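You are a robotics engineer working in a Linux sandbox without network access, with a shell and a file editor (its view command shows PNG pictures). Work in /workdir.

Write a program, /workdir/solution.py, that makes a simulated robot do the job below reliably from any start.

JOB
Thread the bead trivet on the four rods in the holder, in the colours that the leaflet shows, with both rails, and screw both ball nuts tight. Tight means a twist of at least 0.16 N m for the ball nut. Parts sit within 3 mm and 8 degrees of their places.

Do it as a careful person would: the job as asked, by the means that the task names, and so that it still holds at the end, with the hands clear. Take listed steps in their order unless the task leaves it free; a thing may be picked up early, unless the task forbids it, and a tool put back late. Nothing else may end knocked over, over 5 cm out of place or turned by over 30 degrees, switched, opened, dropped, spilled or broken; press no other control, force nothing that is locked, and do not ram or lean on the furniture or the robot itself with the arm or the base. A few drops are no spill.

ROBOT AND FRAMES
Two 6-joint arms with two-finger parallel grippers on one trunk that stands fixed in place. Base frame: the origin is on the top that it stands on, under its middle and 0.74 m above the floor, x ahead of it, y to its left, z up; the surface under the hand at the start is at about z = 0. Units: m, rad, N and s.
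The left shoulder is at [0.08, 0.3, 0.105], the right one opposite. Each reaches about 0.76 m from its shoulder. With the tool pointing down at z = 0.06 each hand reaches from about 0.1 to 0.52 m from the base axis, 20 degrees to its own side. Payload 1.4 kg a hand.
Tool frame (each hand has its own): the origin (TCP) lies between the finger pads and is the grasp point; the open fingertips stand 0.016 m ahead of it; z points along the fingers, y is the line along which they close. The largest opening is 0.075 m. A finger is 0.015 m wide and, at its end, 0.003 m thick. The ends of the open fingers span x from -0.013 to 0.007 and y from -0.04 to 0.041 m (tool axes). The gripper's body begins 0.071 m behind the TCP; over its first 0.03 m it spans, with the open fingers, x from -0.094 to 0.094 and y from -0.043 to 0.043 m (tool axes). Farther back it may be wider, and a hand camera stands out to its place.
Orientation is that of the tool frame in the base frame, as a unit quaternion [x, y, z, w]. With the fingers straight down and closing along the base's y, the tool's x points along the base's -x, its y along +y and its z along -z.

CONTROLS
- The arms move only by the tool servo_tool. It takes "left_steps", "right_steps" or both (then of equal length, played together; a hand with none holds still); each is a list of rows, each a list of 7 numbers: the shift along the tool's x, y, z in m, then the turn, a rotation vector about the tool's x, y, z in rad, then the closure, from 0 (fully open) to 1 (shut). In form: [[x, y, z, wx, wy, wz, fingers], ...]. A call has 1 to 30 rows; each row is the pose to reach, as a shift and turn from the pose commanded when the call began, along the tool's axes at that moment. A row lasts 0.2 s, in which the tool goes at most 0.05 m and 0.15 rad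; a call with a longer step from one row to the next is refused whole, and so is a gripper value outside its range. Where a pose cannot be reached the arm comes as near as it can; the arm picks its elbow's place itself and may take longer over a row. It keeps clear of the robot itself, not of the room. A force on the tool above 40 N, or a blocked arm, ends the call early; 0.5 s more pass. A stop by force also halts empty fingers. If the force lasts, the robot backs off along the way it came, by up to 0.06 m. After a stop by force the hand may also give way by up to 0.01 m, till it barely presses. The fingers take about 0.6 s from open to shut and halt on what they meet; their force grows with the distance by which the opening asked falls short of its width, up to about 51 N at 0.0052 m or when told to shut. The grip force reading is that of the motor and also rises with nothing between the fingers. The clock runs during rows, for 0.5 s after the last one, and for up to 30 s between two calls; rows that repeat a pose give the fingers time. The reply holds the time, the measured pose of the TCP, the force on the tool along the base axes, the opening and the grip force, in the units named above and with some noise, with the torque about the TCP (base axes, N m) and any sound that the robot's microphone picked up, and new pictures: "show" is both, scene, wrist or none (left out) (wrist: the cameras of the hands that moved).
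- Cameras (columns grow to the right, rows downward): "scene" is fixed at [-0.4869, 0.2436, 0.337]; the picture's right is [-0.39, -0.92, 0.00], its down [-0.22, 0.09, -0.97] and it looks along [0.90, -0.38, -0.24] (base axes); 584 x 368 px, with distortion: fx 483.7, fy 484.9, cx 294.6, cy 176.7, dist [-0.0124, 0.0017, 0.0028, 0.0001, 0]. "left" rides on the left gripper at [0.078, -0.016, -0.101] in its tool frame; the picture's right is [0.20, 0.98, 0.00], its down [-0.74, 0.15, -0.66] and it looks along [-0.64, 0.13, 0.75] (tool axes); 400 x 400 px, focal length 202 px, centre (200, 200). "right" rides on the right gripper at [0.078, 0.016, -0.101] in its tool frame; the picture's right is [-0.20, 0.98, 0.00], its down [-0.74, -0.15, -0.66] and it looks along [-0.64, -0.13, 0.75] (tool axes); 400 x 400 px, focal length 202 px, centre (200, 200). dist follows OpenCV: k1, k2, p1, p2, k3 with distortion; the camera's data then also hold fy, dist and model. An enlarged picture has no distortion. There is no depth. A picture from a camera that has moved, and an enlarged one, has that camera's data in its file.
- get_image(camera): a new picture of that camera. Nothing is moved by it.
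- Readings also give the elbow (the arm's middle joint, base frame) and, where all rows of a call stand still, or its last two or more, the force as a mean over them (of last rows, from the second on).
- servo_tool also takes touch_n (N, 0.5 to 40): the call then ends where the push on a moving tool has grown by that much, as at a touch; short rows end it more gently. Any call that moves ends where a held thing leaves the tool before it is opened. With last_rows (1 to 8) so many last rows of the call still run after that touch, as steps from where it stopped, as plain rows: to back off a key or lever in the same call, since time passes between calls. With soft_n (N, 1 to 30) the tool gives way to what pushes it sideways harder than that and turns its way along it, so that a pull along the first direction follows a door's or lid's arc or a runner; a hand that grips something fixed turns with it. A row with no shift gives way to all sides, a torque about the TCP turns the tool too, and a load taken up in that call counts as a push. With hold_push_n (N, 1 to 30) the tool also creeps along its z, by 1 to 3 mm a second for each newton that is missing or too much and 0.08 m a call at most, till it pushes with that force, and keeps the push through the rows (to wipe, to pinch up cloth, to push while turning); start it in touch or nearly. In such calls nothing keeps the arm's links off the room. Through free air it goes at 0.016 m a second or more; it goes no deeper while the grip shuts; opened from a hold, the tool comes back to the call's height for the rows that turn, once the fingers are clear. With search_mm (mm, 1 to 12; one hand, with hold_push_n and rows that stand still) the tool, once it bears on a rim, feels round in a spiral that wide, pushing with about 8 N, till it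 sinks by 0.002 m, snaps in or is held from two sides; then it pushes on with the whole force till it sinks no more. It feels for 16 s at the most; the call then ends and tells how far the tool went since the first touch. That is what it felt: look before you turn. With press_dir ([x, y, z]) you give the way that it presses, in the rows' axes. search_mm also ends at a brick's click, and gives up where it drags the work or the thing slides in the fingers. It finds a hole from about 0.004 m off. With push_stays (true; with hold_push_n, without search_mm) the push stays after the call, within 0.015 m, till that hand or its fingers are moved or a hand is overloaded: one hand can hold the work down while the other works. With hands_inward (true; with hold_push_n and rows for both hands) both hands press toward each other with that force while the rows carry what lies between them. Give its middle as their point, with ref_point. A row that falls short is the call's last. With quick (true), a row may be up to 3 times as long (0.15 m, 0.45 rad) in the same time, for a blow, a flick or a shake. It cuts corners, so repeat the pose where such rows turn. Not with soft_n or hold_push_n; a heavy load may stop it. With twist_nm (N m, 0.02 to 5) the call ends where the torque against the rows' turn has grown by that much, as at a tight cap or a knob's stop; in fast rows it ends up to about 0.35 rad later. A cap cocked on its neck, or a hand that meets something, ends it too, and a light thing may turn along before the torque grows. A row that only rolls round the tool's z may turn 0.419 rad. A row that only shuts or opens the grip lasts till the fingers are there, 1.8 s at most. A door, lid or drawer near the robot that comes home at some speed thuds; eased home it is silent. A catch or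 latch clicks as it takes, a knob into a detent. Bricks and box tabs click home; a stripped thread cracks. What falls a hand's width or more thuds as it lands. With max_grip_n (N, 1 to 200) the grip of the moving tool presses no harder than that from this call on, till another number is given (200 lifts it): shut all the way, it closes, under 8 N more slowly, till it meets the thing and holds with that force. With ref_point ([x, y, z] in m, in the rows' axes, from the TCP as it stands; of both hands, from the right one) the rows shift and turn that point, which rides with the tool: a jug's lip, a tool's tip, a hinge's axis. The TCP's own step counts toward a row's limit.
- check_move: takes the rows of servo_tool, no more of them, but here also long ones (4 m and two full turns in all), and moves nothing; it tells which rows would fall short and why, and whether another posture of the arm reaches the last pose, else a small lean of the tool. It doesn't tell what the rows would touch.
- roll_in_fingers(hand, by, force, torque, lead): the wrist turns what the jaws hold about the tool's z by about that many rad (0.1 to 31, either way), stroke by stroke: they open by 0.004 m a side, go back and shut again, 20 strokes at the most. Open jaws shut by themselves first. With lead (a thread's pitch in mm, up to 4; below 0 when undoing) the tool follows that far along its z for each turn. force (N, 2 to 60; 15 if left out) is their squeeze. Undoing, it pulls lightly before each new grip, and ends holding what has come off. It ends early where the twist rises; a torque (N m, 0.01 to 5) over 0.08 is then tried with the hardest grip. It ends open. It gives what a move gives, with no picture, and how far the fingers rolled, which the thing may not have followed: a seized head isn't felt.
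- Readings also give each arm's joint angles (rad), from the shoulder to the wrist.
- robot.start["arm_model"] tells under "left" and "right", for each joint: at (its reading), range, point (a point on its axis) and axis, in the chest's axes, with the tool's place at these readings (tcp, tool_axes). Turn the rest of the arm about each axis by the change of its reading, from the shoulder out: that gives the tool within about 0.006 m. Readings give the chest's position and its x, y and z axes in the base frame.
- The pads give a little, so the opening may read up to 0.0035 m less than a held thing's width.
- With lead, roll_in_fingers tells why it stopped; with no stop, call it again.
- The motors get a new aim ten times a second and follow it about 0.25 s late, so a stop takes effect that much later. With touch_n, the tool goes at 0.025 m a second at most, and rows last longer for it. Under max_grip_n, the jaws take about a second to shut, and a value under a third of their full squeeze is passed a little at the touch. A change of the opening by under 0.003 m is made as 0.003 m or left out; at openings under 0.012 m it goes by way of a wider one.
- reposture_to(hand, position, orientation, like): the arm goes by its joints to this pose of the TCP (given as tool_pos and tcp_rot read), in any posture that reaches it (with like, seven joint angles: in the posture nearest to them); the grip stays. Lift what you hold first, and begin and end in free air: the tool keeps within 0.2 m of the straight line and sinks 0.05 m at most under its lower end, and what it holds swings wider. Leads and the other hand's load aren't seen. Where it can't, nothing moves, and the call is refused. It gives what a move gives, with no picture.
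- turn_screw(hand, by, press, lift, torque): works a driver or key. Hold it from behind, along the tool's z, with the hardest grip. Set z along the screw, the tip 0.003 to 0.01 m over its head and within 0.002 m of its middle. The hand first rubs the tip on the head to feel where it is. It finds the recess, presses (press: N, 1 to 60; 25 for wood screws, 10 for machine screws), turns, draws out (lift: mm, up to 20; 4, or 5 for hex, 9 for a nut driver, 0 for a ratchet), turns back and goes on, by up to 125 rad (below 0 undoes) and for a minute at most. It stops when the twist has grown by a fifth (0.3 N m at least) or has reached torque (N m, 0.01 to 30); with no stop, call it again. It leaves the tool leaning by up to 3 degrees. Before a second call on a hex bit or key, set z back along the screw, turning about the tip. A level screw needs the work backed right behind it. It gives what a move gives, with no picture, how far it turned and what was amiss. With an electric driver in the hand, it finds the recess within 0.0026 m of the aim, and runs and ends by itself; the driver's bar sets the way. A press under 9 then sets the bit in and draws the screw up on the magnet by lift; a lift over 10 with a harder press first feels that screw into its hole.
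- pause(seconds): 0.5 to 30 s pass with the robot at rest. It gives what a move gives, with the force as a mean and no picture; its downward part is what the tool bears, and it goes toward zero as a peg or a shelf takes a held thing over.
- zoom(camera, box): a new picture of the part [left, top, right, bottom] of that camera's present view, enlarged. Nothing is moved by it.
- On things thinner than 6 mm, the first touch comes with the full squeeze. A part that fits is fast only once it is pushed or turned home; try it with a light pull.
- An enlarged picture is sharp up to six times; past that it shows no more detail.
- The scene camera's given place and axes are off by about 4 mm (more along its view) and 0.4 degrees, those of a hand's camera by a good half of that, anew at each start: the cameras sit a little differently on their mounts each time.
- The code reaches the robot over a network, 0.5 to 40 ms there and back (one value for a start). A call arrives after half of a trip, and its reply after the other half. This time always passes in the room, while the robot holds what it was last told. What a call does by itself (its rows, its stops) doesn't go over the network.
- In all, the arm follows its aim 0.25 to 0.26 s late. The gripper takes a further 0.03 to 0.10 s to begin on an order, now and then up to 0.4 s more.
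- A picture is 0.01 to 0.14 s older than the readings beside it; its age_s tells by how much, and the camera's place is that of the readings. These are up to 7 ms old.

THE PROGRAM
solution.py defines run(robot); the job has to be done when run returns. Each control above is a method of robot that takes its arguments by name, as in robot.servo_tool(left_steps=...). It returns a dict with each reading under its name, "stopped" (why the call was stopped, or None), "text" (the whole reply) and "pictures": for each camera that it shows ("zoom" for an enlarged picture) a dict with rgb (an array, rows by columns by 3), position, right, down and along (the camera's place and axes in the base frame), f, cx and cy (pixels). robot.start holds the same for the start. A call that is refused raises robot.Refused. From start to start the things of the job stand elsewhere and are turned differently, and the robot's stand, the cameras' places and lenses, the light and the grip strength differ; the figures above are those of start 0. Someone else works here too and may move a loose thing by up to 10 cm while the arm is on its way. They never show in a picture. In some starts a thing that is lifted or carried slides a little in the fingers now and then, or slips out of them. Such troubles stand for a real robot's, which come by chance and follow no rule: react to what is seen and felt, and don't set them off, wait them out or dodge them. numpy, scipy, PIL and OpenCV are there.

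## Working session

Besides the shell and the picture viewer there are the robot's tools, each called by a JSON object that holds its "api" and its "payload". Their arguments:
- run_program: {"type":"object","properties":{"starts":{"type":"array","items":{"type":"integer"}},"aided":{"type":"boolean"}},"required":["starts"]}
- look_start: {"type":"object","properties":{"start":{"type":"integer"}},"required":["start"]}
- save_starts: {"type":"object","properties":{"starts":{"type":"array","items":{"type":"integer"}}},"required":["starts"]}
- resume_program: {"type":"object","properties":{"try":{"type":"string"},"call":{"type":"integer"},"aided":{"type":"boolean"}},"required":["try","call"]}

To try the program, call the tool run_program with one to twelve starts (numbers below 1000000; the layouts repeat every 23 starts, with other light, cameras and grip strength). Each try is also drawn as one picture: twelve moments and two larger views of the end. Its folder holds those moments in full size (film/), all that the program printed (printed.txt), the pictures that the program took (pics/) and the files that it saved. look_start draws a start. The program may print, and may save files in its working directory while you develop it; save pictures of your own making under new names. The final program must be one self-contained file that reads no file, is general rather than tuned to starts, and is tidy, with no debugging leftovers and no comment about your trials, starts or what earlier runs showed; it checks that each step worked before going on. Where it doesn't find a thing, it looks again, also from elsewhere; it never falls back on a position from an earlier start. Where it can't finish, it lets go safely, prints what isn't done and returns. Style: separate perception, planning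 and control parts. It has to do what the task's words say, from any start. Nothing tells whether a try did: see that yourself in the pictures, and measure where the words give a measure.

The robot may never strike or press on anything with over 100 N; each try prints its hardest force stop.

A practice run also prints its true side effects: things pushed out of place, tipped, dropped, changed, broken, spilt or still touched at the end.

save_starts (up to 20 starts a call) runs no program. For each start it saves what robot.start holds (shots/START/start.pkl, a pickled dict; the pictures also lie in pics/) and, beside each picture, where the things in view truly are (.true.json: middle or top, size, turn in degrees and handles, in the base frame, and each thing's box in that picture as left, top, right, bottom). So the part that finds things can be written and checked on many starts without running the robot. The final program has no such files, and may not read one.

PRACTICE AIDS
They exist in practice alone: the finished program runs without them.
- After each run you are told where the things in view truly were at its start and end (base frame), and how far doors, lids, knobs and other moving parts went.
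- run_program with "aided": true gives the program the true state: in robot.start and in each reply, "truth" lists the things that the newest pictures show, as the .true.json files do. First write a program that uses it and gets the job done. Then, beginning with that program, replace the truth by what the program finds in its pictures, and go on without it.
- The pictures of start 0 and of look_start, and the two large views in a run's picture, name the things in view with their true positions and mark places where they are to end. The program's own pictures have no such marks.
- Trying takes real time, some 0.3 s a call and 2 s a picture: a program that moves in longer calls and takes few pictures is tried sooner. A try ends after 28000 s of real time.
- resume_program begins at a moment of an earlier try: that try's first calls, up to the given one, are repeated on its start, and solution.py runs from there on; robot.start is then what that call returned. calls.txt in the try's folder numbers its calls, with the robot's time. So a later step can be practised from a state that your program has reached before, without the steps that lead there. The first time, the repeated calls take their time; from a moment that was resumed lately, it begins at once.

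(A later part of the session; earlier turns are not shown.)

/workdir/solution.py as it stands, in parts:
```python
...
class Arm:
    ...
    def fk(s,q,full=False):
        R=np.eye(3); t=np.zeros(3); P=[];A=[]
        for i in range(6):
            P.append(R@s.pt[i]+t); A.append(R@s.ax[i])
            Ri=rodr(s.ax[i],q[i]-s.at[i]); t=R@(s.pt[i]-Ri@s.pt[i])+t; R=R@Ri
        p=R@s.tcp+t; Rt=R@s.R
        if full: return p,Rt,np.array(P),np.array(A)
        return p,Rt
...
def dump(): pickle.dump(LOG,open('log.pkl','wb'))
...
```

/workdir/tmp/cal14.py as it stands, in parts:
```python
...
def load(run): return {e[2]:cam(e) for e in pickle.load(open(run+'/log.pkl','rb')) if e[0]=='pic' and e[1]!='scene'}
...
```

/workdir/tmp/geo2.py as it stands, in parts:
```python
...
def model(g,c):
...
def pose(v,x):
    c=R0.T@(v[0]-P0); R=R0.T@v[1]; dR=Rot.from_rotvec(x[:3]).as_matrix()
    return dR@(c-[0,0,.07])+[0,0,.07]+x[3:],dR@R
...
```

{"api": "run_program", "payload": {"starts": [16,7], "aided": true}}

```text
start 16: the program ran to its end; ended at 50 s after 53 calls; force stops 0; side effects: none; picture: runs/008_start16/film.png
truly, at the start (base frame, m): trivet bead middle [0.509, -0.354, 0.015], turned -28.0 degrees; trivet bead middle [0.138, -0.107, 0.015], turned -51.0 degrees; trivet bead middle [0.248, -0.156, 0.015], turned -51.0 degrees; trivet bead middle [0.414, -0.303, 0.015], turned -28.0 degrees; trivet bead middle [0.18, -0.072, 0.015], turned -51.0 degrees; trivet bead middle [0.104, -0.065, 0.015], turned -51.0 degrees; trivet bead middle [0.206, -0.19, 0.015], turned -51.0 degrees; trivet bead middle [0.436, -0.376, 0.015], turned -28.0 degrees; trivet rail middle [0.258, 0.141, 0.007], turned 81.0 degrees; trivet bead middle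 [0.557, -0.379, 0.015], turned -28.0 degrees; trivet bead middle [0.172, -0.148, 0.015], turned -51.0 degrees; trivet bead middle [0.145, -0.031, 0.015], turned -51.0 degrees; trivet bead middle [0.462, -0.328, 0.015], turned -28.0 degrees; trivet bead middle [0.532, -0.427, 0.015], turned -28.0 degrees; trivet bead middle [0.389, -0.351, 0.015], turned -28.0 degrees; trivet bead middle [0.484, -0.401, 0.015], turned -28.0 degrees
truly, at the end (base frame, m): trivet bead middle [0.509, -0.354, 0.015], turned -28.0 degrees; trivet bead middle [0.138, -0.107, 0.015], turned -51.0 degrees; trivet bead middle [0.248, -0.156, 0.015], turned -51.0 degrees; trivet bead middle [0.414, -0.303, 0.015], turned -28.0 degrees; trivet bead middle [0.18, -0.072, 0.015], turned -51.0 degrees; trivet bead middle [0.104, -0.065, 0.015], turned -51.0 degrees; trivet bead middle [0.206, -0.19, 0.015], turned -51.0 degrees; trivet bead middle [0.436, -0.376, 0.015], turned -28.0 degrees; trivet rail middle [0.258, 0.141, 0.007], turned 81.0 degrees; trivet bead middle [0.557, -0.379, 0.015], turned -28.0 degrees; trivet bead middle [0.172, -0.148, 0.015], turned -51.0 degrees; trivet bead middle [0.145, -0.031, 0.015], turned -51.0 degrees; trivet bead middle [0.462, -0.328, 0.015], turned -28.0 degrees; trivet bead middle [0.532, -0.427, 0.015], turned -28.0 degrees; trivet bead middle [0.389, -0.351, 0.015], turned -28.0 degrees; trivet bead middle [0.484, -0.401, 0.015], turned -28.0 degrees
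 10.8  8.7]
20 17.0 [ 3.2  9.8 22.4 14.7  8.1 11. ] [16.8 10.2 -2.4  5.3 11.9  9. ]
20 17.8 [ 3.2  9.9 22.2 14.6  8.1 11. ] [16.8 10.1 -2.2  5.4 11.9  9. ]
20 18.5 [ 3.2 10.1 22.1 14.6  8.1 11. ] [16.8  9.9 -2.1  5.4 11.9  9. ]
20 19.2 [ 3.1 10.  21.8 14.8  8.2 10.9] [16.9 10.  -1.8  5.2 11.8  9.1]
pause [ 2.7  9.3 19.5 14.1  8.2  9.3]
rep 26.0 [ -0.1   7.8 -19.9 -31.8   7.2  15.2] 
60 26.9 [ 2.2 13.2 11.1 12.3 11.1 12.7] [57.8 46.8 48.9 47.7 48.9 47.3]
60 27.7 [ 2.2 13.3 11.2 12.2  8.2 10.8] [57.8 46.7 48.8 47.8 51.8 49.2]
60 28.4 [ 2.2 13.3 11.2 12.2  8.2 10.8] [57.8 46.7 48.8 47.8 51.8 49.2]
60 29.1 [ 2.2 13.3 11.  12.3  8.1  9.2] [57.8 46.7 49.  47.7 51.9 50.8]
-60 30.1 [  1.2 -22.7 -20.6 -27.1 -29.8 -17.9] [-61.2 -37.3 -39.4 -32.9 -30.2 -42.1]
-60 30.8 [  1.9 -20.2 -10.2 -15.1 -12.9  -7.9] [-61.9 -39.8 -49.8 -44.9 -47.1 -52.1]
-60 31.5 [  1.9 -20.2 -10.2 -15.1 -12.9  -7.9] [-61.9 -39.8 -49.8 -44.9 -47.1 -52.1]
-60 32.3 [  1.9 -20.2 -10.2 -15.1 -12.9  -7.9] [-61.9 -39.8 -49.8 -44.9 -47.1 -52.1]
0 33.0 [ 7.  21.2 21.7 23.5 22.6 19.3] [ -7.  -21.2 -21.7 -23.5 -22.6 -19.3]
0 33.7 [ 5.7 19.9 21.  17.  15.8 12.1] [ -5.7 -19.9 -21.  -17.  -15.8 -12.1]
-25 34.5 [ -5.1  -1.8   1.7  -3.3  -7.2 -10.7] [-19.9 -23.2 -26.7 -21.7 -17.8 -14.3]
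-20 35.2 [ 1.1  2.6  5.4  0.4 -1.8 -4.7] [-21.1 -22.6 -25.4 -20.4 -18.2 -15.3]
-15 35.9 [ 3.5  7.4 10.2  5.6  2.7  0.3] [-18.5 -22.4 -25.2 -20.6 -17.7 -15.3]
-10 36.7 [ 6.9 11.5 13.4  9.6  6.   5. ] [-16.9 -21.5 -23.4 -19.6 -16.  -15. ]
-5 37.4 [ 7.7 16.6 18.9 14.4 10.9  9.6] [-12.7 -21.6 -23.9 -19.4 -15.9 -14.6]
0 38.1 [ 4.  20.7 22.1 18.5  8.7 10.2] [ -4.  -20.7 -22.1 -18.5  -8.7 -10.2]
5 38.9 [ 7.5 24.1 24.7 19.7 12.2 12. ] [ -2.5 -19.1 -19.7 -14.7  -7.2  -7. ]
10 39.6 [ 7.1 25.2 25.2 14.6 14.  12.2] [  2.9 -15.2 -15.2  -4.6  -4.   -2.2]
15 40.3 [ 5.3 28.9 30.2 17.5 11.6 13.1] [  9.7 -13.9 -15.2  -2.5   3.4   1.9]
20 41.0 [ 6.  21.8 22.5 17.9 13.  11. ] [14.  -1.8 -2.5  2.1  7.   9. ]
20 41.8 [ 4.2 21.8 22.3 16.3  8.3  9.2] [15.8 -1.8 -2.3  3.7 11.7 10.8]
20 42.5 [ 4.  21.7 22.2 16.4  8.3  9.2] [16.  -1.7 -2.2  3.6 11.7 10.8]
20 43.2 [ 4.  21.7 22.2 16.4  8.3  9.2] [16.  -1.7 -2.2  3.6 11.7 10.8]
20 44.0 [ 3.8 21.8 22.  16.6  8.4  9.1] [16.2 -1.8 -2.   3.4 11.6 10.9]
pause [ 2.6 21.6 20.4 16.1  8.1  8.2]
right hand would fall short: row 1 (row 1: the arm is stretched; short by 0.061 m and 0.0 rad; no clear posture reaches the last pose from here; it does with the tool turned by [-0.087, -0.524, 0.0] rad about the base axes)

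start 7: the program ran to its end; ended at 49 s after 53 calls; force stops 0; side effects: none; picture: runs/008_start7/film.png
truly, at the start (base frame, m): trivet bead middle [0.484, -0.353, 0.015], turned -34.0 degrees; trivet bead middle [0.125, 0.059, 0.015], turned -44.0 degrees; trivet bead middle [0.394, -0.293, 0.015], turned -34.0 degrees; trivet bead middle [0.162, 0.098, 0.015], turned -44.0 degrees; trivet bead middle [0.086, 0.096, 0.015], turned -44.0 degrees; trivet bead middle [0.202, -0.016, 0.015], turned -44.0 degrees; trivet bead middle [0.409, -0.368, 0.015], turned -34.0 degrees; trivet rail middle [0.28, 0.138, 0.007], turned -10.0 degrees; trivet bead middle [0.528, -0.384, 0.015], turned -34.0 degrees; trivet bead middle [0.123, 0.135, 0.015], turned -44.0 degrees; trivet bead middle [0.439, -0.323, 0.015], turned -34.0 degrees; trivet bead middle [0.364, -0.337, 0.015], turned -34.0 degrees; trivet bead middle [0.453, -0.398, 0.015], turned -34.0 degrees; trivet bead middle [0.201, 0.06, 0.015], turned -44.0 degrees; trivet rail middle [0.601, -0.278, 0.007], turned 21.0 degrees; ball nut middle [0.258, -0.121, 0.012], turned -28.0 degrees
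truly, at the end (base frame, m): trivet bead middle [0.484, -0.353, 0.015], turned -34.0 degrees; trivet bead middle [0.125, 0.059, 0.015], turned -44.0 degrees; trivet bead middle [0.394, -0.293, 0.015], turned -34.0 degrees; trivet bead middle [0.162, 0.098, 0.015], turned -44.0 degrees; trivet bead middle [0.086, 0.096, 0.015], turned -44.0 degrees; trivet bead middle [0.202, -0.016, 0.015], turned -44.0 degrees; trivet bead middle [0.409, -0.368, 0.015], turned -34.0 degrees; trivet rail middle [0.28, 0.138, 0.007], turned -10.0 degrees; trivet bead middle [0.528, -0.384, 0.015], turned -34.0 degrees; trivet bead middle [0.123, 0.135, 0.015], turned -44.0 degrees; trivet bead middle [0.439, -0.323, 0.015], turned -34.0 degrees; trivet bead middle [0.498, -0.428, 0.015], turned -34.0 degrees; trivet bead middle [0.364, -0.337, 0.015], turned -34.0 degrees; trivet bead middle [0.453, -0.398, 0.015], turned -34.0 degrees; trivet bead middle [0.201, 0.06, 0.015], turned -44.0 degrees; trivet rail middle [0.601, -0.278, 0.007], turned 21.0 degrees
.8  6.5 14.7 10.9]
20 16.7 [ 3.5  9.3 17.9 12.   3.9  9. ] [16.5 10.7  2.1  8.  16.1 11. ]
20 17.4 [ 3.5  8.3 17.4 11.6  3.9  9. ] [16.5 11.7  2.6  8.4 16.1 11. ]
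20 18.1 [ 3.5  7.8 16.4 11.2  3.9  9. ] [16.5 12.2  3.6  8.8 16.1 11. ]
20 18.9 [ 3.3  7.9 16.2 11.2  4.   8.9] [16.7 12.1  3.8  8.8 16.  11.1]
pause [ 2.5  8.  14.5 11.7  3.7  7.2]
rep 25.7 [  1.1   4.1 -24.  -28.4   6.8  19.1] 
60 26.4 [ 4.6 26.8 28.  31.9 21.6 22.7] [55.4 33.2 32.  28.1 38.4 37.3]
60 27.1 [ 3.7 22.2 26.3 20.3 11.1 10.9] [56.3 37.8 33.7 39.7 48.9 49.1]
60 27.9 [ 3.7 22.2 26.3 20.3 11.1 10.9] [56.3 37.8 33.7 39.7 48.9 49.1]
60 28.6 [ 3.7 22.3 26.2 20.4 11.1 10.9] [56.3 37.7 33.8 39.6 48.9 49.1]
-60 29.5 [ -2.6 -28.4 -27.7 -32.8 -28.2 -22. ] [-57.4 -31.6 -32.3 -27.2 -31.8 -38. ]
-60 30.2 [ -1.3 -25.2 -26.9 -22.3 -14.2 -13. ] [-58.7 -34.8 -33.1 -37.7 -45.8 -47. ]
-60 30.9 [ -1.3 -25.1 -26.7 -22.4 -14.2 -12.9] [-58.7 -34.9 -33.3 -37.6 -45.8 -47.1]
-60 31.7 [ -1.3 -25.1 -26.7 -22.4 -14.2 -12.9] [-58.7 -34.9 -33.3 -37.6 -45.8 -47.1]
0 32.4 [ 1.9 23.1 20.6 25.2 15.7 15.2] [ -1.9 -23.1 -20.6 -25.2 -15.7 -15.2]
0 33.1 [ 1.8 21.3 18.  17.6  8.4  8.9] [ -1.8 -21.3 -18.  -17.6  -8.4  -8.9]
-25 33.9 [ -7.3  -3.7  -8.1  -8.3 -13.5 -12.9] [-17.7 -21.3 -16.9 -16.7 -11.5 -12.1]
-20 34.6 [-2.5  1.1 -3.1 -3.2 -9.2 -5.9] [-17.5 -21.1 -16.9 -16.8 -10.8 -14.1]
-15 35.3 [ 0.9  6.2  1.9  1.7 -4.4 -0.7] [-15.9 -21.2 -16.9 -16.7 -10.6 -14.3]
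-10 36.0 [ 4.  10.8  7.   6.8  0.7  2.3] [-14.  -20.8 -17.  -16.8 -10.7 -12.3]
-5 36.8 [ 7.5 15.6 12.2 11.6  3.8  7.1] [-12.5 -20.6 -17.2 -16.6  -8.8 -12.1]
0 37.5 [ 7.5 20.  16.5 16.6  8.6 12. ] [ -7.5 -20.  -16.5 -16.6  -8.6 -12. ]
5 38.2 [ 8.6 20.7 15.2 10.6  9.7 12.4] [ -3.6 -15.7 -10.2  -5.6  -4.7  -7.4]
10 39.0 [10.3 25.5 20.  15.  13.6 13.2] [ -0.3 -15.5 -10.   -5.   -3.6  -3.2]
15 39.7 [ 4.3 15.3 12.3 13.2  7.6 13.1] [10.7 -0.3  2.7  1.8  7.4  1.9]
20 40.4 [ 6.  19.5 15.3 12.7  7.8 14.8] [14.   0.5  4.7  7.3 12.2  5.2]
20 41.1 [ 5.8 19.1 14.5 11.8  7.8 13.2] [14.2  0.9  5.5  8.2 12.2  6.8]
20 41.9 [ 5.8 18.6 13.9 11.5  7.8 13.2] [14.2  1.4  6.1  8.5 12.2  6.8]
20 42.6 [ 5.6 18.5 13.8 11.7  7.8 13.1] [14.4  1.5  6.2  8.3 12.2  6.9]
20 43.3 [ 5.6 18.5 13.8 11.7  7.8 13.1] [14.4  1.5  6.2  8.3 12.2  6.9]
pause [ 4.3 17.8 11.9 11.8  7.5 12.9]
right hand would fall short: row 1 (row 1: the arm is stretched; short by 0.06 m and 0.0 rad; no clear posture reaches the last pose from here; it does with the tool turned by [-0.087, -0.524, 0.0] rad about the base axes)
```

```bash
cd /workdir; df -h . | tail -1; ls runs/006_start14/pics | head -12 | tr '\n' ' '; head -8 runs/006_start14/calls.txt; mkdir -p src
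cat > src/10_geometry.py <<'E'


# ======================================================================================
# Geometry and kinematics
# ======================================================================================

UP = np.array([0.0, 0.0, 1.0])


def unit(v):
    v = np.asarray(v, float)
    return v / np.maximum(np.linalg.norm(v, axis=-1, keepdims=True), 1e-12)


def rot(vector):
    return Rotation.from_rotvec(vector).as_matrix()


def rotvec(matrix):
    return Rotation.from_matrix(matrix).as_rotvec()


def about(axis, angle):
    """Rotation matrices about base axis 0, 1 or 2, for one angle or an array of them."""
    angle = np.asarray(angle, float)
    out = np.zeros(angle.shape + (3, 3))
    i, j = (axis + 1) % 3, (axis + 2) % 3
    out[..., axis, axis] = 1.0
    out[..., i, i] = out[..., j, j] = np.cos(angle)
    out[..., j, i] = np.sin(angle)
    out[..., i, j] = -np.sin(angle)
    return out


def frame(rotation=None, origin=(0.0, 0.0, 0.0)):
    """Homogeneous transforms from rotations and origins (either may be an array of them)."""
    rotation = np.eye(3) if rotation is None else np.asarray(rotation)
    origin = np.asarray(origin, float)
    out = np.zeros(np.broadcast_shapes(rotation.shape[:-2], origin.shape[:-1]) + (4, 4))
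    out[..., :3, :3] = rotation
    out[..., :3, 3] = origin
    out[..., 3, 3] = 1.0
    return out


def level_frame(x, y, yaw, z=0.0):
    return frame(about(2, yaw), np.stack(np.broadcast_arrays(x, y, z), -1))


def inverse(pose):
    back = np.swapaxes(pose[..., :3, :3], -1, -2)
    return frame(back, -np.einsum("...ij,...j->...i", back, pose[..., :3, 3]))


def carry(pose, points):
    """Points given in a frame, expressed in that frame's parent."""
    points = np.asarray(points, float)
    if pose.ndim == 2:
        return points @ pose[:3, :3].T + pose[:3, 3]
    return points @ np.swapaxes(pose[..., :3, :3], -1, -2) + pose[..., None, :3, 3]


def shifted(pose, offset):
    return frame(pose[..., :3, :3], pose[..., :3, 3] + offset)


def nudged(pose, twist):
    """The pose turned and shifted a little along its own axes."""
    return pose @ frame(rot(twist[:3]), twist[3:])


def heading(vector):
    return np.arctan2(vector[..., 1], vector[..., 0])


def wrap(angle, period=2 * np.pi):
    return (angle + period / 2) % period - period / 2


def angle_between(a, b):
    return np.arccos(np.clip(np.sum(unit(a) * unit(b), -1), -1.0, 1.0))


def hand_axes(yaw, tilt, lean=0.0):
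    """Tool axes for fingers that point down, tilted toward the heading yaw and leaned sideways."""
    return about(2, yaw) @ about(1, -np.asarray(tilt)) @ about(0, lean) @ np.diag([-1.0, 1.0, -1.0])


class Chain:
    """Closed-form kinematics of one arm: a yaw joint, three pitch joints, a swing and a roll."""

    JOINTS = [0, 1, 3, 4, 5, 6]
    SQUARE = np.array([0.0, 0.0, np.pi / 2, np.pi / 2, np.pi / 2, 0.0])

    def __init__(self, model, chest):
        turns = self.SQUARE - np.array(model["at"])[self.JOINTS]
        moved, points, axes = np.eye(4), [], []
        for joint, turn in zip(self.JOINTS, turns):
            point, axis = np.array(model["point"][joint]) + chest, unit(model["axis"][joint])
            points.append(carry(moved, point))
            axes.append(moved[:3, :3] @ axis)
            moved = moved @ frame(rot(axis * turn), point - rot(axis * turn) @ point)
        flat = np.array([1.0, 0.0, 1.0])
        wrist = np.array([points[5][0], points[0][1], points[4][2]])
        self.limits = np.array(model["range"])[self.JOINTS]
        self.signs = np.sign([axes[0][2], axes[1][1], axes[2][1], axes[3][1], axes[4][0], axes[5][2]])
        self.foot = points[0] * [1.0, 1.0, 0.0]
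        self.links = [(b - a) * flat for a, b in zip([self.foot] + points[1:4], points[1:4] + [wrist])]
        self.tool = frame(hand_axes(0.0, 0.0), (carry(moved, np.array(model["tcp"]) + chest) - wrist) * flat)

    def skeleton(self, q):
        """Shoulder, elbow, forearm end and wrist, and the pose of the tool."""
        a = (np.asarray(q) - self.SQUARE) * self.signs
        axes = about(2, a[..., 0])
        points = [self.foot + axes @ self.links[0]]
        for k in (1, 2, 3):
            axes = axes @ about(1, a[..., k])
            points.append(points[-1] + axes @ self.links[k])
        axes = axes @ about(0, a[..., 4]) @ about(2, a[..., 5])
        return np.stack(points, -2), frame(axes, points[-1]) @ self.tool

    def forward(self, q):
        return self.skeleton(q)[1]

    def solve(self, pose):
        """Joint angles for tool poses, elbow up; NaN where the arm is too short."""
        wrist = pose @ inverse(self.tool)
        reach = wrist[..., :3, 3] - self.foot
        yaw = heading(reach)
        axes = about(2, -yaw) @ wrist[..., :3, :3]
        pitch = np.arctan2(axes[..., 0, 2], axes[..., 2, 2])
        swing = -np.arcsin(np.clip(axes[..., 1, 2], -1.0, 1.0))
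        roll = np.arctan2(axes[..., 1, 0], axes[..., 1, 1])
        shoulder, upper, fore, drop = (link[0] + 1j * link[2] for link in self.links)
        span = np.hypot(reach[..., 0], reach[..., 1]) + 1j * reach[..., 2]
        span = span - shoulder - drop * np.exp(-1j * pitch)
        cosine = (abs(span) ** 2 + abs(upper) ** 2 - abs(fore) ** 2) / (2 * abs(span) * abs(upper))
        spread = np.where(np.abs(cosine) < 1, np.arccos(np.clip(cosine, -1.0, 1.0)), np.nan)
        first = np.angle(upper) - np.angle(span) - spread
        with np.errstate(invalid="ignore"):
            second = wrap(np.angle(fore) - np.angle(span - upper * np.exp(-1j * first)) - first)
        a = np.stack([yaw, first, second, pitch - first - second, swing, roll], -1)
        return self.SQUARE + a * self.signs

    def slack(self, q):
        """Distance of the tightest joint from its limit; negative where the pose is out of reach."""
        room = np.minimum(q - self.limits[:, 0], self.limits[:, 1] - q)
        return np.nan_to_num(room.min(-1), nan=-1.0)

    def jacobian(self, q, point=(0.0, 0.0, 0.0)):
        """Shift of a point of the tool (rows 0-2) and turn of the tool (rows 3-5) per joint."""
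        step = 1e-5
        here, there = self.forward(q), self.forward(q + step * np.eye(6))
        shift = carry(there, [point])[:, 0] - carry(here, point)
        return np.hstack([shift, rotvec(there[:, :3, :3] @ here[:3, :3].T)]).T / step
E
cat > src/00_head.py <<'E'
"""Threads a bead trivet on the four rods of its holder and screws both ball nuts tight."""

from dataclasses import dataclass, field

import cv2
import numpy as np
from scipy import ndimage
from scipy.optimize import least_squares
from scipy.spatial import ConvexHull
from scipy.spatial.transform import Rotation
E
cat src/00_head.py src/10_geometry.py > tmp/k.py; cat >> tmp/k.py <<'E'
import pickle,kin
s=pickle.load(open('shots/4/start.pkl','rb'))
for h in ['left','right']:
    c=Chain(s['arm_model'][h],np.array(s['chest position'])); a=kin.Arm(s['arm_model'][h])
    q=np.array([0.3,0.2,1.5,0.9,1.2,0.7])+np.random.randn(5,6)*.2
    T=c.forward(q)
    print(max(np.abs(T[i][:3,3]-a.fk(q[i])[0]).max() for i in range(5)),max(np.abs(T[i][:3,:3]-a.fk(q[i])[1]).max() for i in range(5)),np.abs(c.solve(T)-q).max(), c.links,c.tool[:3,3], c.foot)
for i in range(20):
    s=pickle.load(open(f'shots/{i}/start.pkl','rb')); o=[]
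    for h in ['left','right']:
        T=frame(Rotation.from_quat(s[h+'_tcp_rot']).as_matrix(),s[h+'_tool_pos']); p=s['pictures'][h]
        o+=[(carry(inverse(T),p['position'])*1e3).round(1),(T[:3,:3].T@p['along']).round(3),p['f'],p['cx'],'dist' in p]
    if i<7: print(*o)
E
python3 tmp/k.py
```

```text
/dev/vda        252G  1.5G   80G   2% /
000_left.json 000_left.png 000_right.json 000_right.png 000_scene.json 000_scene.png 004_right.json 004_right.png 005_zoom.json 005_zoom.png 008_right.json 008_right.png 1 1.5 s servo_tool
2 3.1 s servo_tool
3 5.0 s servo_tool
4 5.0 s get_image
5 5.0 s zoom
6 7.2 s servo_tool
7 7.2 s get_image
8 7.2 s zoom
0.00012032299482689357 7.200526500844573e-05 4.440892098500626e-16 [array([ 0.02000222, -0.        ,  0.1049    ]), array([-1.64602539e-05, -0.00000000e+00,  2.64084718e-01]), array([0.24507499, 0.        , 0.05999906]), array([-8.13496012e-05,  0.00000000e+00, -7.40506361e-02])] [-0.04394115  0.         -0.16632793] [0.0599 0.3    0.    ]
0.000142443443245599 0.00014436077496765565 6.661338147750939e-16 [array([0.02000098, 0.        , 0.1049    ]), array([-4.06156414e-05,  0.00000000e+00,  2.64045711e-01]), array([ 0.24495578, -0.        ,  0.05998311]), array([ 8.69521822e-05, -0.00000000e+00, -7.39755338e-02])] [-0.04397156  0.         -0.16633328] [ 0.0599 -0.3     0.    ]
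[  78.1  -15.9 -100.4] [-0.643  0.133  0.754] 202.3 200.0 False [  78.    17.2 -100.2] [-0.642 -0.134  0.755] 202.3 200.0 False
[  78.2  -15.7 -100.8] [-0.641  0.134  0.755] 202.3 200.0 False [ 78.8  16.4 -99.8] [-0.643 -0.13   0.755] 202.3 200.0 False
[  77.9  -16.1 -100.5] [-0.643  0.133  0.754] 202.3 200.0 False [  77.7   16.9 -100.2] [-0.643 -0.131  0.754] 202.3 200.0 False
[  78.1  -15.9 -100.2] [-0.644  0.132  0.753] 202.3 200.0 False [  79.3   16.2 -100.4] [-0.643 -0.133  0.754] 202.3 200.0 False
[  78.   -16.1 -100.2] [-0.644  0.133  0.753] 202.3 200.0 False [ 77.8  17.4 -99.6] [-0.642 -0.133  0.755] 202.3 200.0 False
[  78.4  -16.2 -100.3] [-0.643  0.132  0.755] 202.3 200.0 False [  77.7   15.6 -100.4] [-0.643 -0.135  0.754] 202.3 200.0 False
[  78.1  -16.2 -100.6] [-0.642  0.132  0.755] 202.3 200.0 False [  77.2   16.4 -100.3] [-0.642 -0.133  0.755] 202.3 200.0 False
```

```bash
cd /workdir; mkdir -p dev; cat > dev/rec.py <<'E'


# ---------------------------------------------------------------- dev only
import pickle as _pickle, time as _time, traceback as _tb
np.set_printoptions(precision=4, suppress=True, linewidth=170)
class Recorder:
    def __init__(self, robot):
        self._r = robot; self.start = robot.start; self.Refused = robot.Refused; self.n = 0
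        self._f = open('rec.pkl', 'wb'); _pickle.dump(robot.start, self._f); self._f.flush()
    def __getattr__(self, name):
        def call(**kw):
            try:
                r = getattr(self._r, name)(**kw)
            except self.Refused as e:
                _pickle.dump((name, kw, str(e)), self._f); self._f.flush(); raise
            self.n += 1
            s = dict(r); s['pictures'] = {k: dict(p, rgb=cv2.imencode('.png', p['rgb'])[1]) for k, p in r.get('pictures', {}).items()}
            _pickle.dump((name, kw, s), self._f); self._f.flush()
            return r
        return call
E
cat > dev/load.py <<'E'
import pickle,cv2,glob,numpy as np
def load(run):
    f=open(run+'/rec.pkl','rb'); start=pickle.load(f); calls=[]
    while True:
        try: c=pickle.load(f)
        except Exception: break
        if isinstance(c[2],dict):
            for p in c[2]['pictures'].values(): p['rgb']=cv2.imdecode(p['rgb'],1)
        calls.append(c)
    return start,calls
class Diverged(Exception): pass
class Replay:
    class Refused(Exception): pass
    def __init__(s,run,strict=True): s.start,s.calls=load(run); s.n=0; s.strict=strict
    def __getattr__(s,name):
        def call(**kw):
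            if s.n>=len(s.calls): raise Diverged('end')
            c=s.calls[s.n]
            if c[0]!=name: raise Diverged(f'{s.n}: {name} vs {c[0]}')
            s.n+=1
            if isinstance(c[2],str): raise s.Refused(c[2])
            return c[2]
        return call
E
cat > exp/e6.py <<'E'
def run(robot):
    robot=Recorder(robot)
    H={}
    for side in ['left','right']:
        c=Chain(robot.start['arm_model'][side],np.array(robot.start['chest position']))
        H[side]=[c,np.array(robot.start[side+'_joint angles'])[c.JOINTS]]
    def go(side,r,az,z,tilt):
        c,q=H[side]; s=-1 if side=='left' else 1; az=np.radians(az*s)
        T=frame(hand_axes(az,np.radians(tilt)),c.foot+[r*np.cos(az),r*np.sin(az),z]); q1=c.solve(T)
        assert c.slack(q1)>0,(r,az,z,tilt,q1)
        n=int(max(np.abs(q1-q).max()/0.09,3))+1
        Ts=inverse(c.forward(q))@c.forward(q+(q1-q)*np.r_[np.arange(1,n+1)/n,1,1][:,None])
        rows=np.c_[Ts[:,:3,3],rotvec(Ts[:,:3,:3]),np.zeros(len(Ts))].tolist()
        H[side][1]=q1
        r=robot.servo_tool(**{side+'_steps':rows})
        if r['stopped']: print(side,r['stopped'])
    for side in H: go(side,0.17,0,0.19,15)
    for side in H:
        for a in [(0.17,-20,0.16,3),(0.17,25,0.16,3),(0.17,70,0.16,3),(0.2,65,0.25,25),(0.2,25,0.25,25),(0.2,-15,0.25,25)]:
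            go(side,*a); robot.get_image(camera=side)
            if a[3]>20:
                robot.zoom(camera=side,box=[0,10,200,210]); robot.zoom(camera=side,box=[200,10,400,210])
        go(side,0.17,0,0.19,15)
E
cat src/00_head.py src/10_geometry.py dev/rec.py exp/e6.py > solution.py
```

```text
(no output)
```

{"api": "run_program", "payload": {"starts": [4,9,12], "aided": true}}

```text
start 4: the program ran to its end; ended at 37 s after 40 calls; force stops 0; side effects: none; picture: runs/009_start4/film.png
truly, at the start (base frame, m): trivet bead middle [0.588, -0.322, 0.015], turned -32.0 degrees; trivet bead middle [0.118, 0.042, 0.015], turned -42.0 degrees; trivet bead middle [0.234, 0.01, 0.015], turned -42.0 degrees; trivet bead middle [0.496, -0.265, 0.015], turned -32.0 degrees; trivet bead middle [0.154, 0.082, 0.015], turned -42.0 degrees; trivet bead middle [0.078, 0.078, 0.015], turned -42.0 degrees; trivet bead middle [0.198, -0.03, 0.015], turned -42.0 degrees; trivet bead middle [0.514, -0.339, 0.015], turned -32.0 degrees; trivet rail middle [0.367, 0.007, 0.007], turned -49.0 degrees; trivet bead middle [0.634, -0.35, 0.015], turned -32.0 degrees; trivet bead middle [0.158, 0.006, 0.015], turned -42.0 degrees; trivet bead middle [0.114, 0.118, 0.015], turned -42.0 degrees; trivet bead middle [0.542, -0.293, 0.015], turned -32.0 degrees; trivet bead middle [0.606, -0.396, 0.015], turned -32.0 degrees; trivet bead middle [0.468, -0.311, 0.015], turned -32.0 degrees; trivet bead middle [0.56, -0.368, 0.015], turned -32.0 degrees
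truly, at the end (base frame, m): trivet bead middle [0.588, -0.322, 0.015], turned -32.0 degrees; trivet bead middle [0.118, 0.042, 0.015], turned -42.0 degrees; trivet bead middle [0.234, 0.01, 0.015], turned -42.0 degrees; trivet bead middle [0.496, -0.265, 0.015], turned -32.0 degrees; trivet bead middle [0.154, 0.082, 0.015], turned -42.0 degrees; trivet bead middle [0.078, 0.078, 0.015], turned -42.0 degrees; trivet bead middle [0.198, -0.03, 0.015], turned -42.0 degrees; trivet bead middle [0.514, -0.339, 0.015], turned -32.0 degrees; trivet rail middle [0.367, 0.007, 0.007], turned -49.0 degrees; trivet bead middle [0.634, -0.35, 0.015], turned -32.0 degrees; trivet bead middle [0.158, 0.006, 0.015], turned -42.0 degrees; trivet bead middle [0.114, 0.118, 0.015], turned -42.0 degrees; trivet bead middle [0.542, -0.293, 0.015], turned -32.0 degrees; trivet bead middle [0.606, -0.396, 0.015], turned -32.0 degrees; trivet bead middle [0.468, -0.311, 0.015], turned -32.0 degrees; trivet bead middle [0.56, -0.368, 0.015], turned -32.0 degrees

start 9: the program ran to its end; ended at 37 s after 40 calls; force stops 0; side effects: none; picture: runs/009_start9/film.png
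truly, at the start (base frame, m): trivet bead middle [0.45, -0.329, 0.015], turned -47.0 degrees; trivet bead middle [0.151, 0.077, 0.015], turned -46.0 degrees; trivet bead middle [0.265, 0.036, 0.015], turned -46.0 degrees; trivet bead middle [0.377, -0.25, 0.015], turned -47.0 degrees; trivet bead middle [0.19, 0.114, 0.015], turned -46.0 degrees; trivet bead middle [0.114, 0.116, 0.015], turned -46.0 degrees; trivet bead middle [0.226, -0.001, 0.015], turned -46.0 degrees; trivet bead middle [0.374, -0.326, 0.015], turned -47.0 degrees; trivet rail middle [0.265, 0.264, 0.007], turned 65.0 degrees; trivet bead middle [0.487, -0.369, 0.015], turned -47.0 degrees; trivet bead middle [0.188, 0.038, 0.015], turned -46.0 degrees; trivet bead middle [0.153, 0.154, 0.015], turned -46.0 degrees; trivet bead middle [0.414, -0.29, 0.015], turned -47.0 degrees; trivet bead middle [0.447, -0.406, 0.015], turned -47.0 degrees; trivet bead middle [0.337, -0.287, 0.015], turned -47.0 degrees; trivet bead middle [0.411, -0.366, 0.015], turned -47.0 degrees
truly, at the end (base frame, m): trivet bead middle [0.45, -0.329, 0.015], turned -47.0 degrees; trivet bead middle [0.151, 0.077, 0.015], turned -46.0 degrees; trivet bead middle [0.265, 0.036, 0.015], turned -46.0 degrees; trivet bead middle [0.377, -0.25, 0.015], turned -47.0 degrees; trivet bead middle [0.19, 0.114, 0.015], turned -46.0 degrees; trivet bead middle [0.114, 0.116, 0.015], turned -46.0 degrees; trivet bead middle [0.226, -0.001, 0.015], turned -46.0 degrees; trivet bead middle [0.374, -0.326, 0.015], turned -47.0 degrees; trivet rail middle [0.265, 0.264, 0.007], turned 65.0 degrees; trivet bead middle [0.487, -0.369, 0.015], turned -47.0 degrees; trivet bead middle [0.188, 0.038, 0.015], turned -46.0 degrees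; trivet bead middle [0.153, 0.154, 0.015], turned -46.0 degrees; trivet bead middle [0.414, -0.29, 0.015], turned -47.0 degrees; trivet bead middle [0.447, -0.406, 0.015], turned -47.0 degrees; trivet bead middle [0.337, -0.287, 0.015], turned -47.0 degrees; trivet bead middle [0.411, -0.366, 0.015], turned -47.0 degrees

start 12: the program ran to its end; ended at 37 s after 40 calls; force stops 0; side effects: none; picture: runs/009_start12/film.png
truly, at the start (base frame, m): trivet bead middle [0.606, -0.233, 0.015], turned -41.0 degrees; trivet bead middle [0.126, 0.059, 0.015], turned -51.0 degrees; trivet bead middle [0.236, 0.009, 0.015], turned -51.0 degrees; trivet bead middle [0.525, -0.162, 0.015], turned -41.0 degrees; trivet bead middle [0.168, 0.093, 0.015], turned -51.0 degrees; trivet bead middle [0.092, 0.101, 0.015], turned -51.0 degrees; trivet bead middle [0.194, -0.025, 0.015], turned -51.0 degrees; trivet bead middle [0.53, -0.238, 0.015], turned -41.0 degrees; trivet rail middle [0.332, 0.134, 0.007], turned -37.0 degrees; trivet bead middle [0.647, -0.269, 0.015], turned -41.0 degrees; trivet bead middle [0.16, 0.017, 0.015], turned -51.0 degrees; trivet bead middle [0.134, 0.135, 0.015], turned -51.0 degrees; trivet bead middle [0.565, -0.197, 0.015], turned -41.0 degrees; trivet bead middle [0.611, -0.309, 0.015], turned -41.0 degrees; trivet bead middle [0.489, -0.203, 0.015], turned -41.0 degrees; trivet bead middle [0.57, -0.274, 0.015], turned -41.0 degrees
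truly, at the end (base frame, m): trivet bead middle [0.606, -0.233, 0.015], turned -41.0 degrees; trivet bead middle [0.126, 0.059, 0.015], turned -51.0 degrees; trivet bead middle [0.236, 0.009, 0.015], turned -51.0 degrees; trivet bead middle [0.525, -0.162, 0.015], turned -41.0 degrees; trivet bead middle [0.168, 0.093, 0.015], turned -51.0 degrees; trivet bead middle [0.092, 0.101, 0.015], turned -51.0 degrees; trivet bead middle [0.194, -0.025, 0.015], turned -51.0 degrees; trivet bead middle [0.53, -0.238, 0.015], turned -41.0 degrees; trivet rail middle [0.332, 0.134, 0.007], turned -37.0 degrees; trivet bead middle [0.647, -0.269, 0.015], turned -41.0 degrees; trivet bead middle [0.16, 0.017, 0.015], turned -51.0 degrees; trivet bead middle [0.134, 0.135, 0.015], turned -51.0 degrees; trivet bead middle [0.565, -0.197, 0.015], turned -41.0 degrees; trivet bead middle [0.611, -0.309, 0.015], turned -41.0 degrees; trivet bead middle [0.489, -0.203, 0.015], turned -41.0 degrees; trivet bead middle [0.57, -0.274, 0.015], turned -41.0 degrees
```

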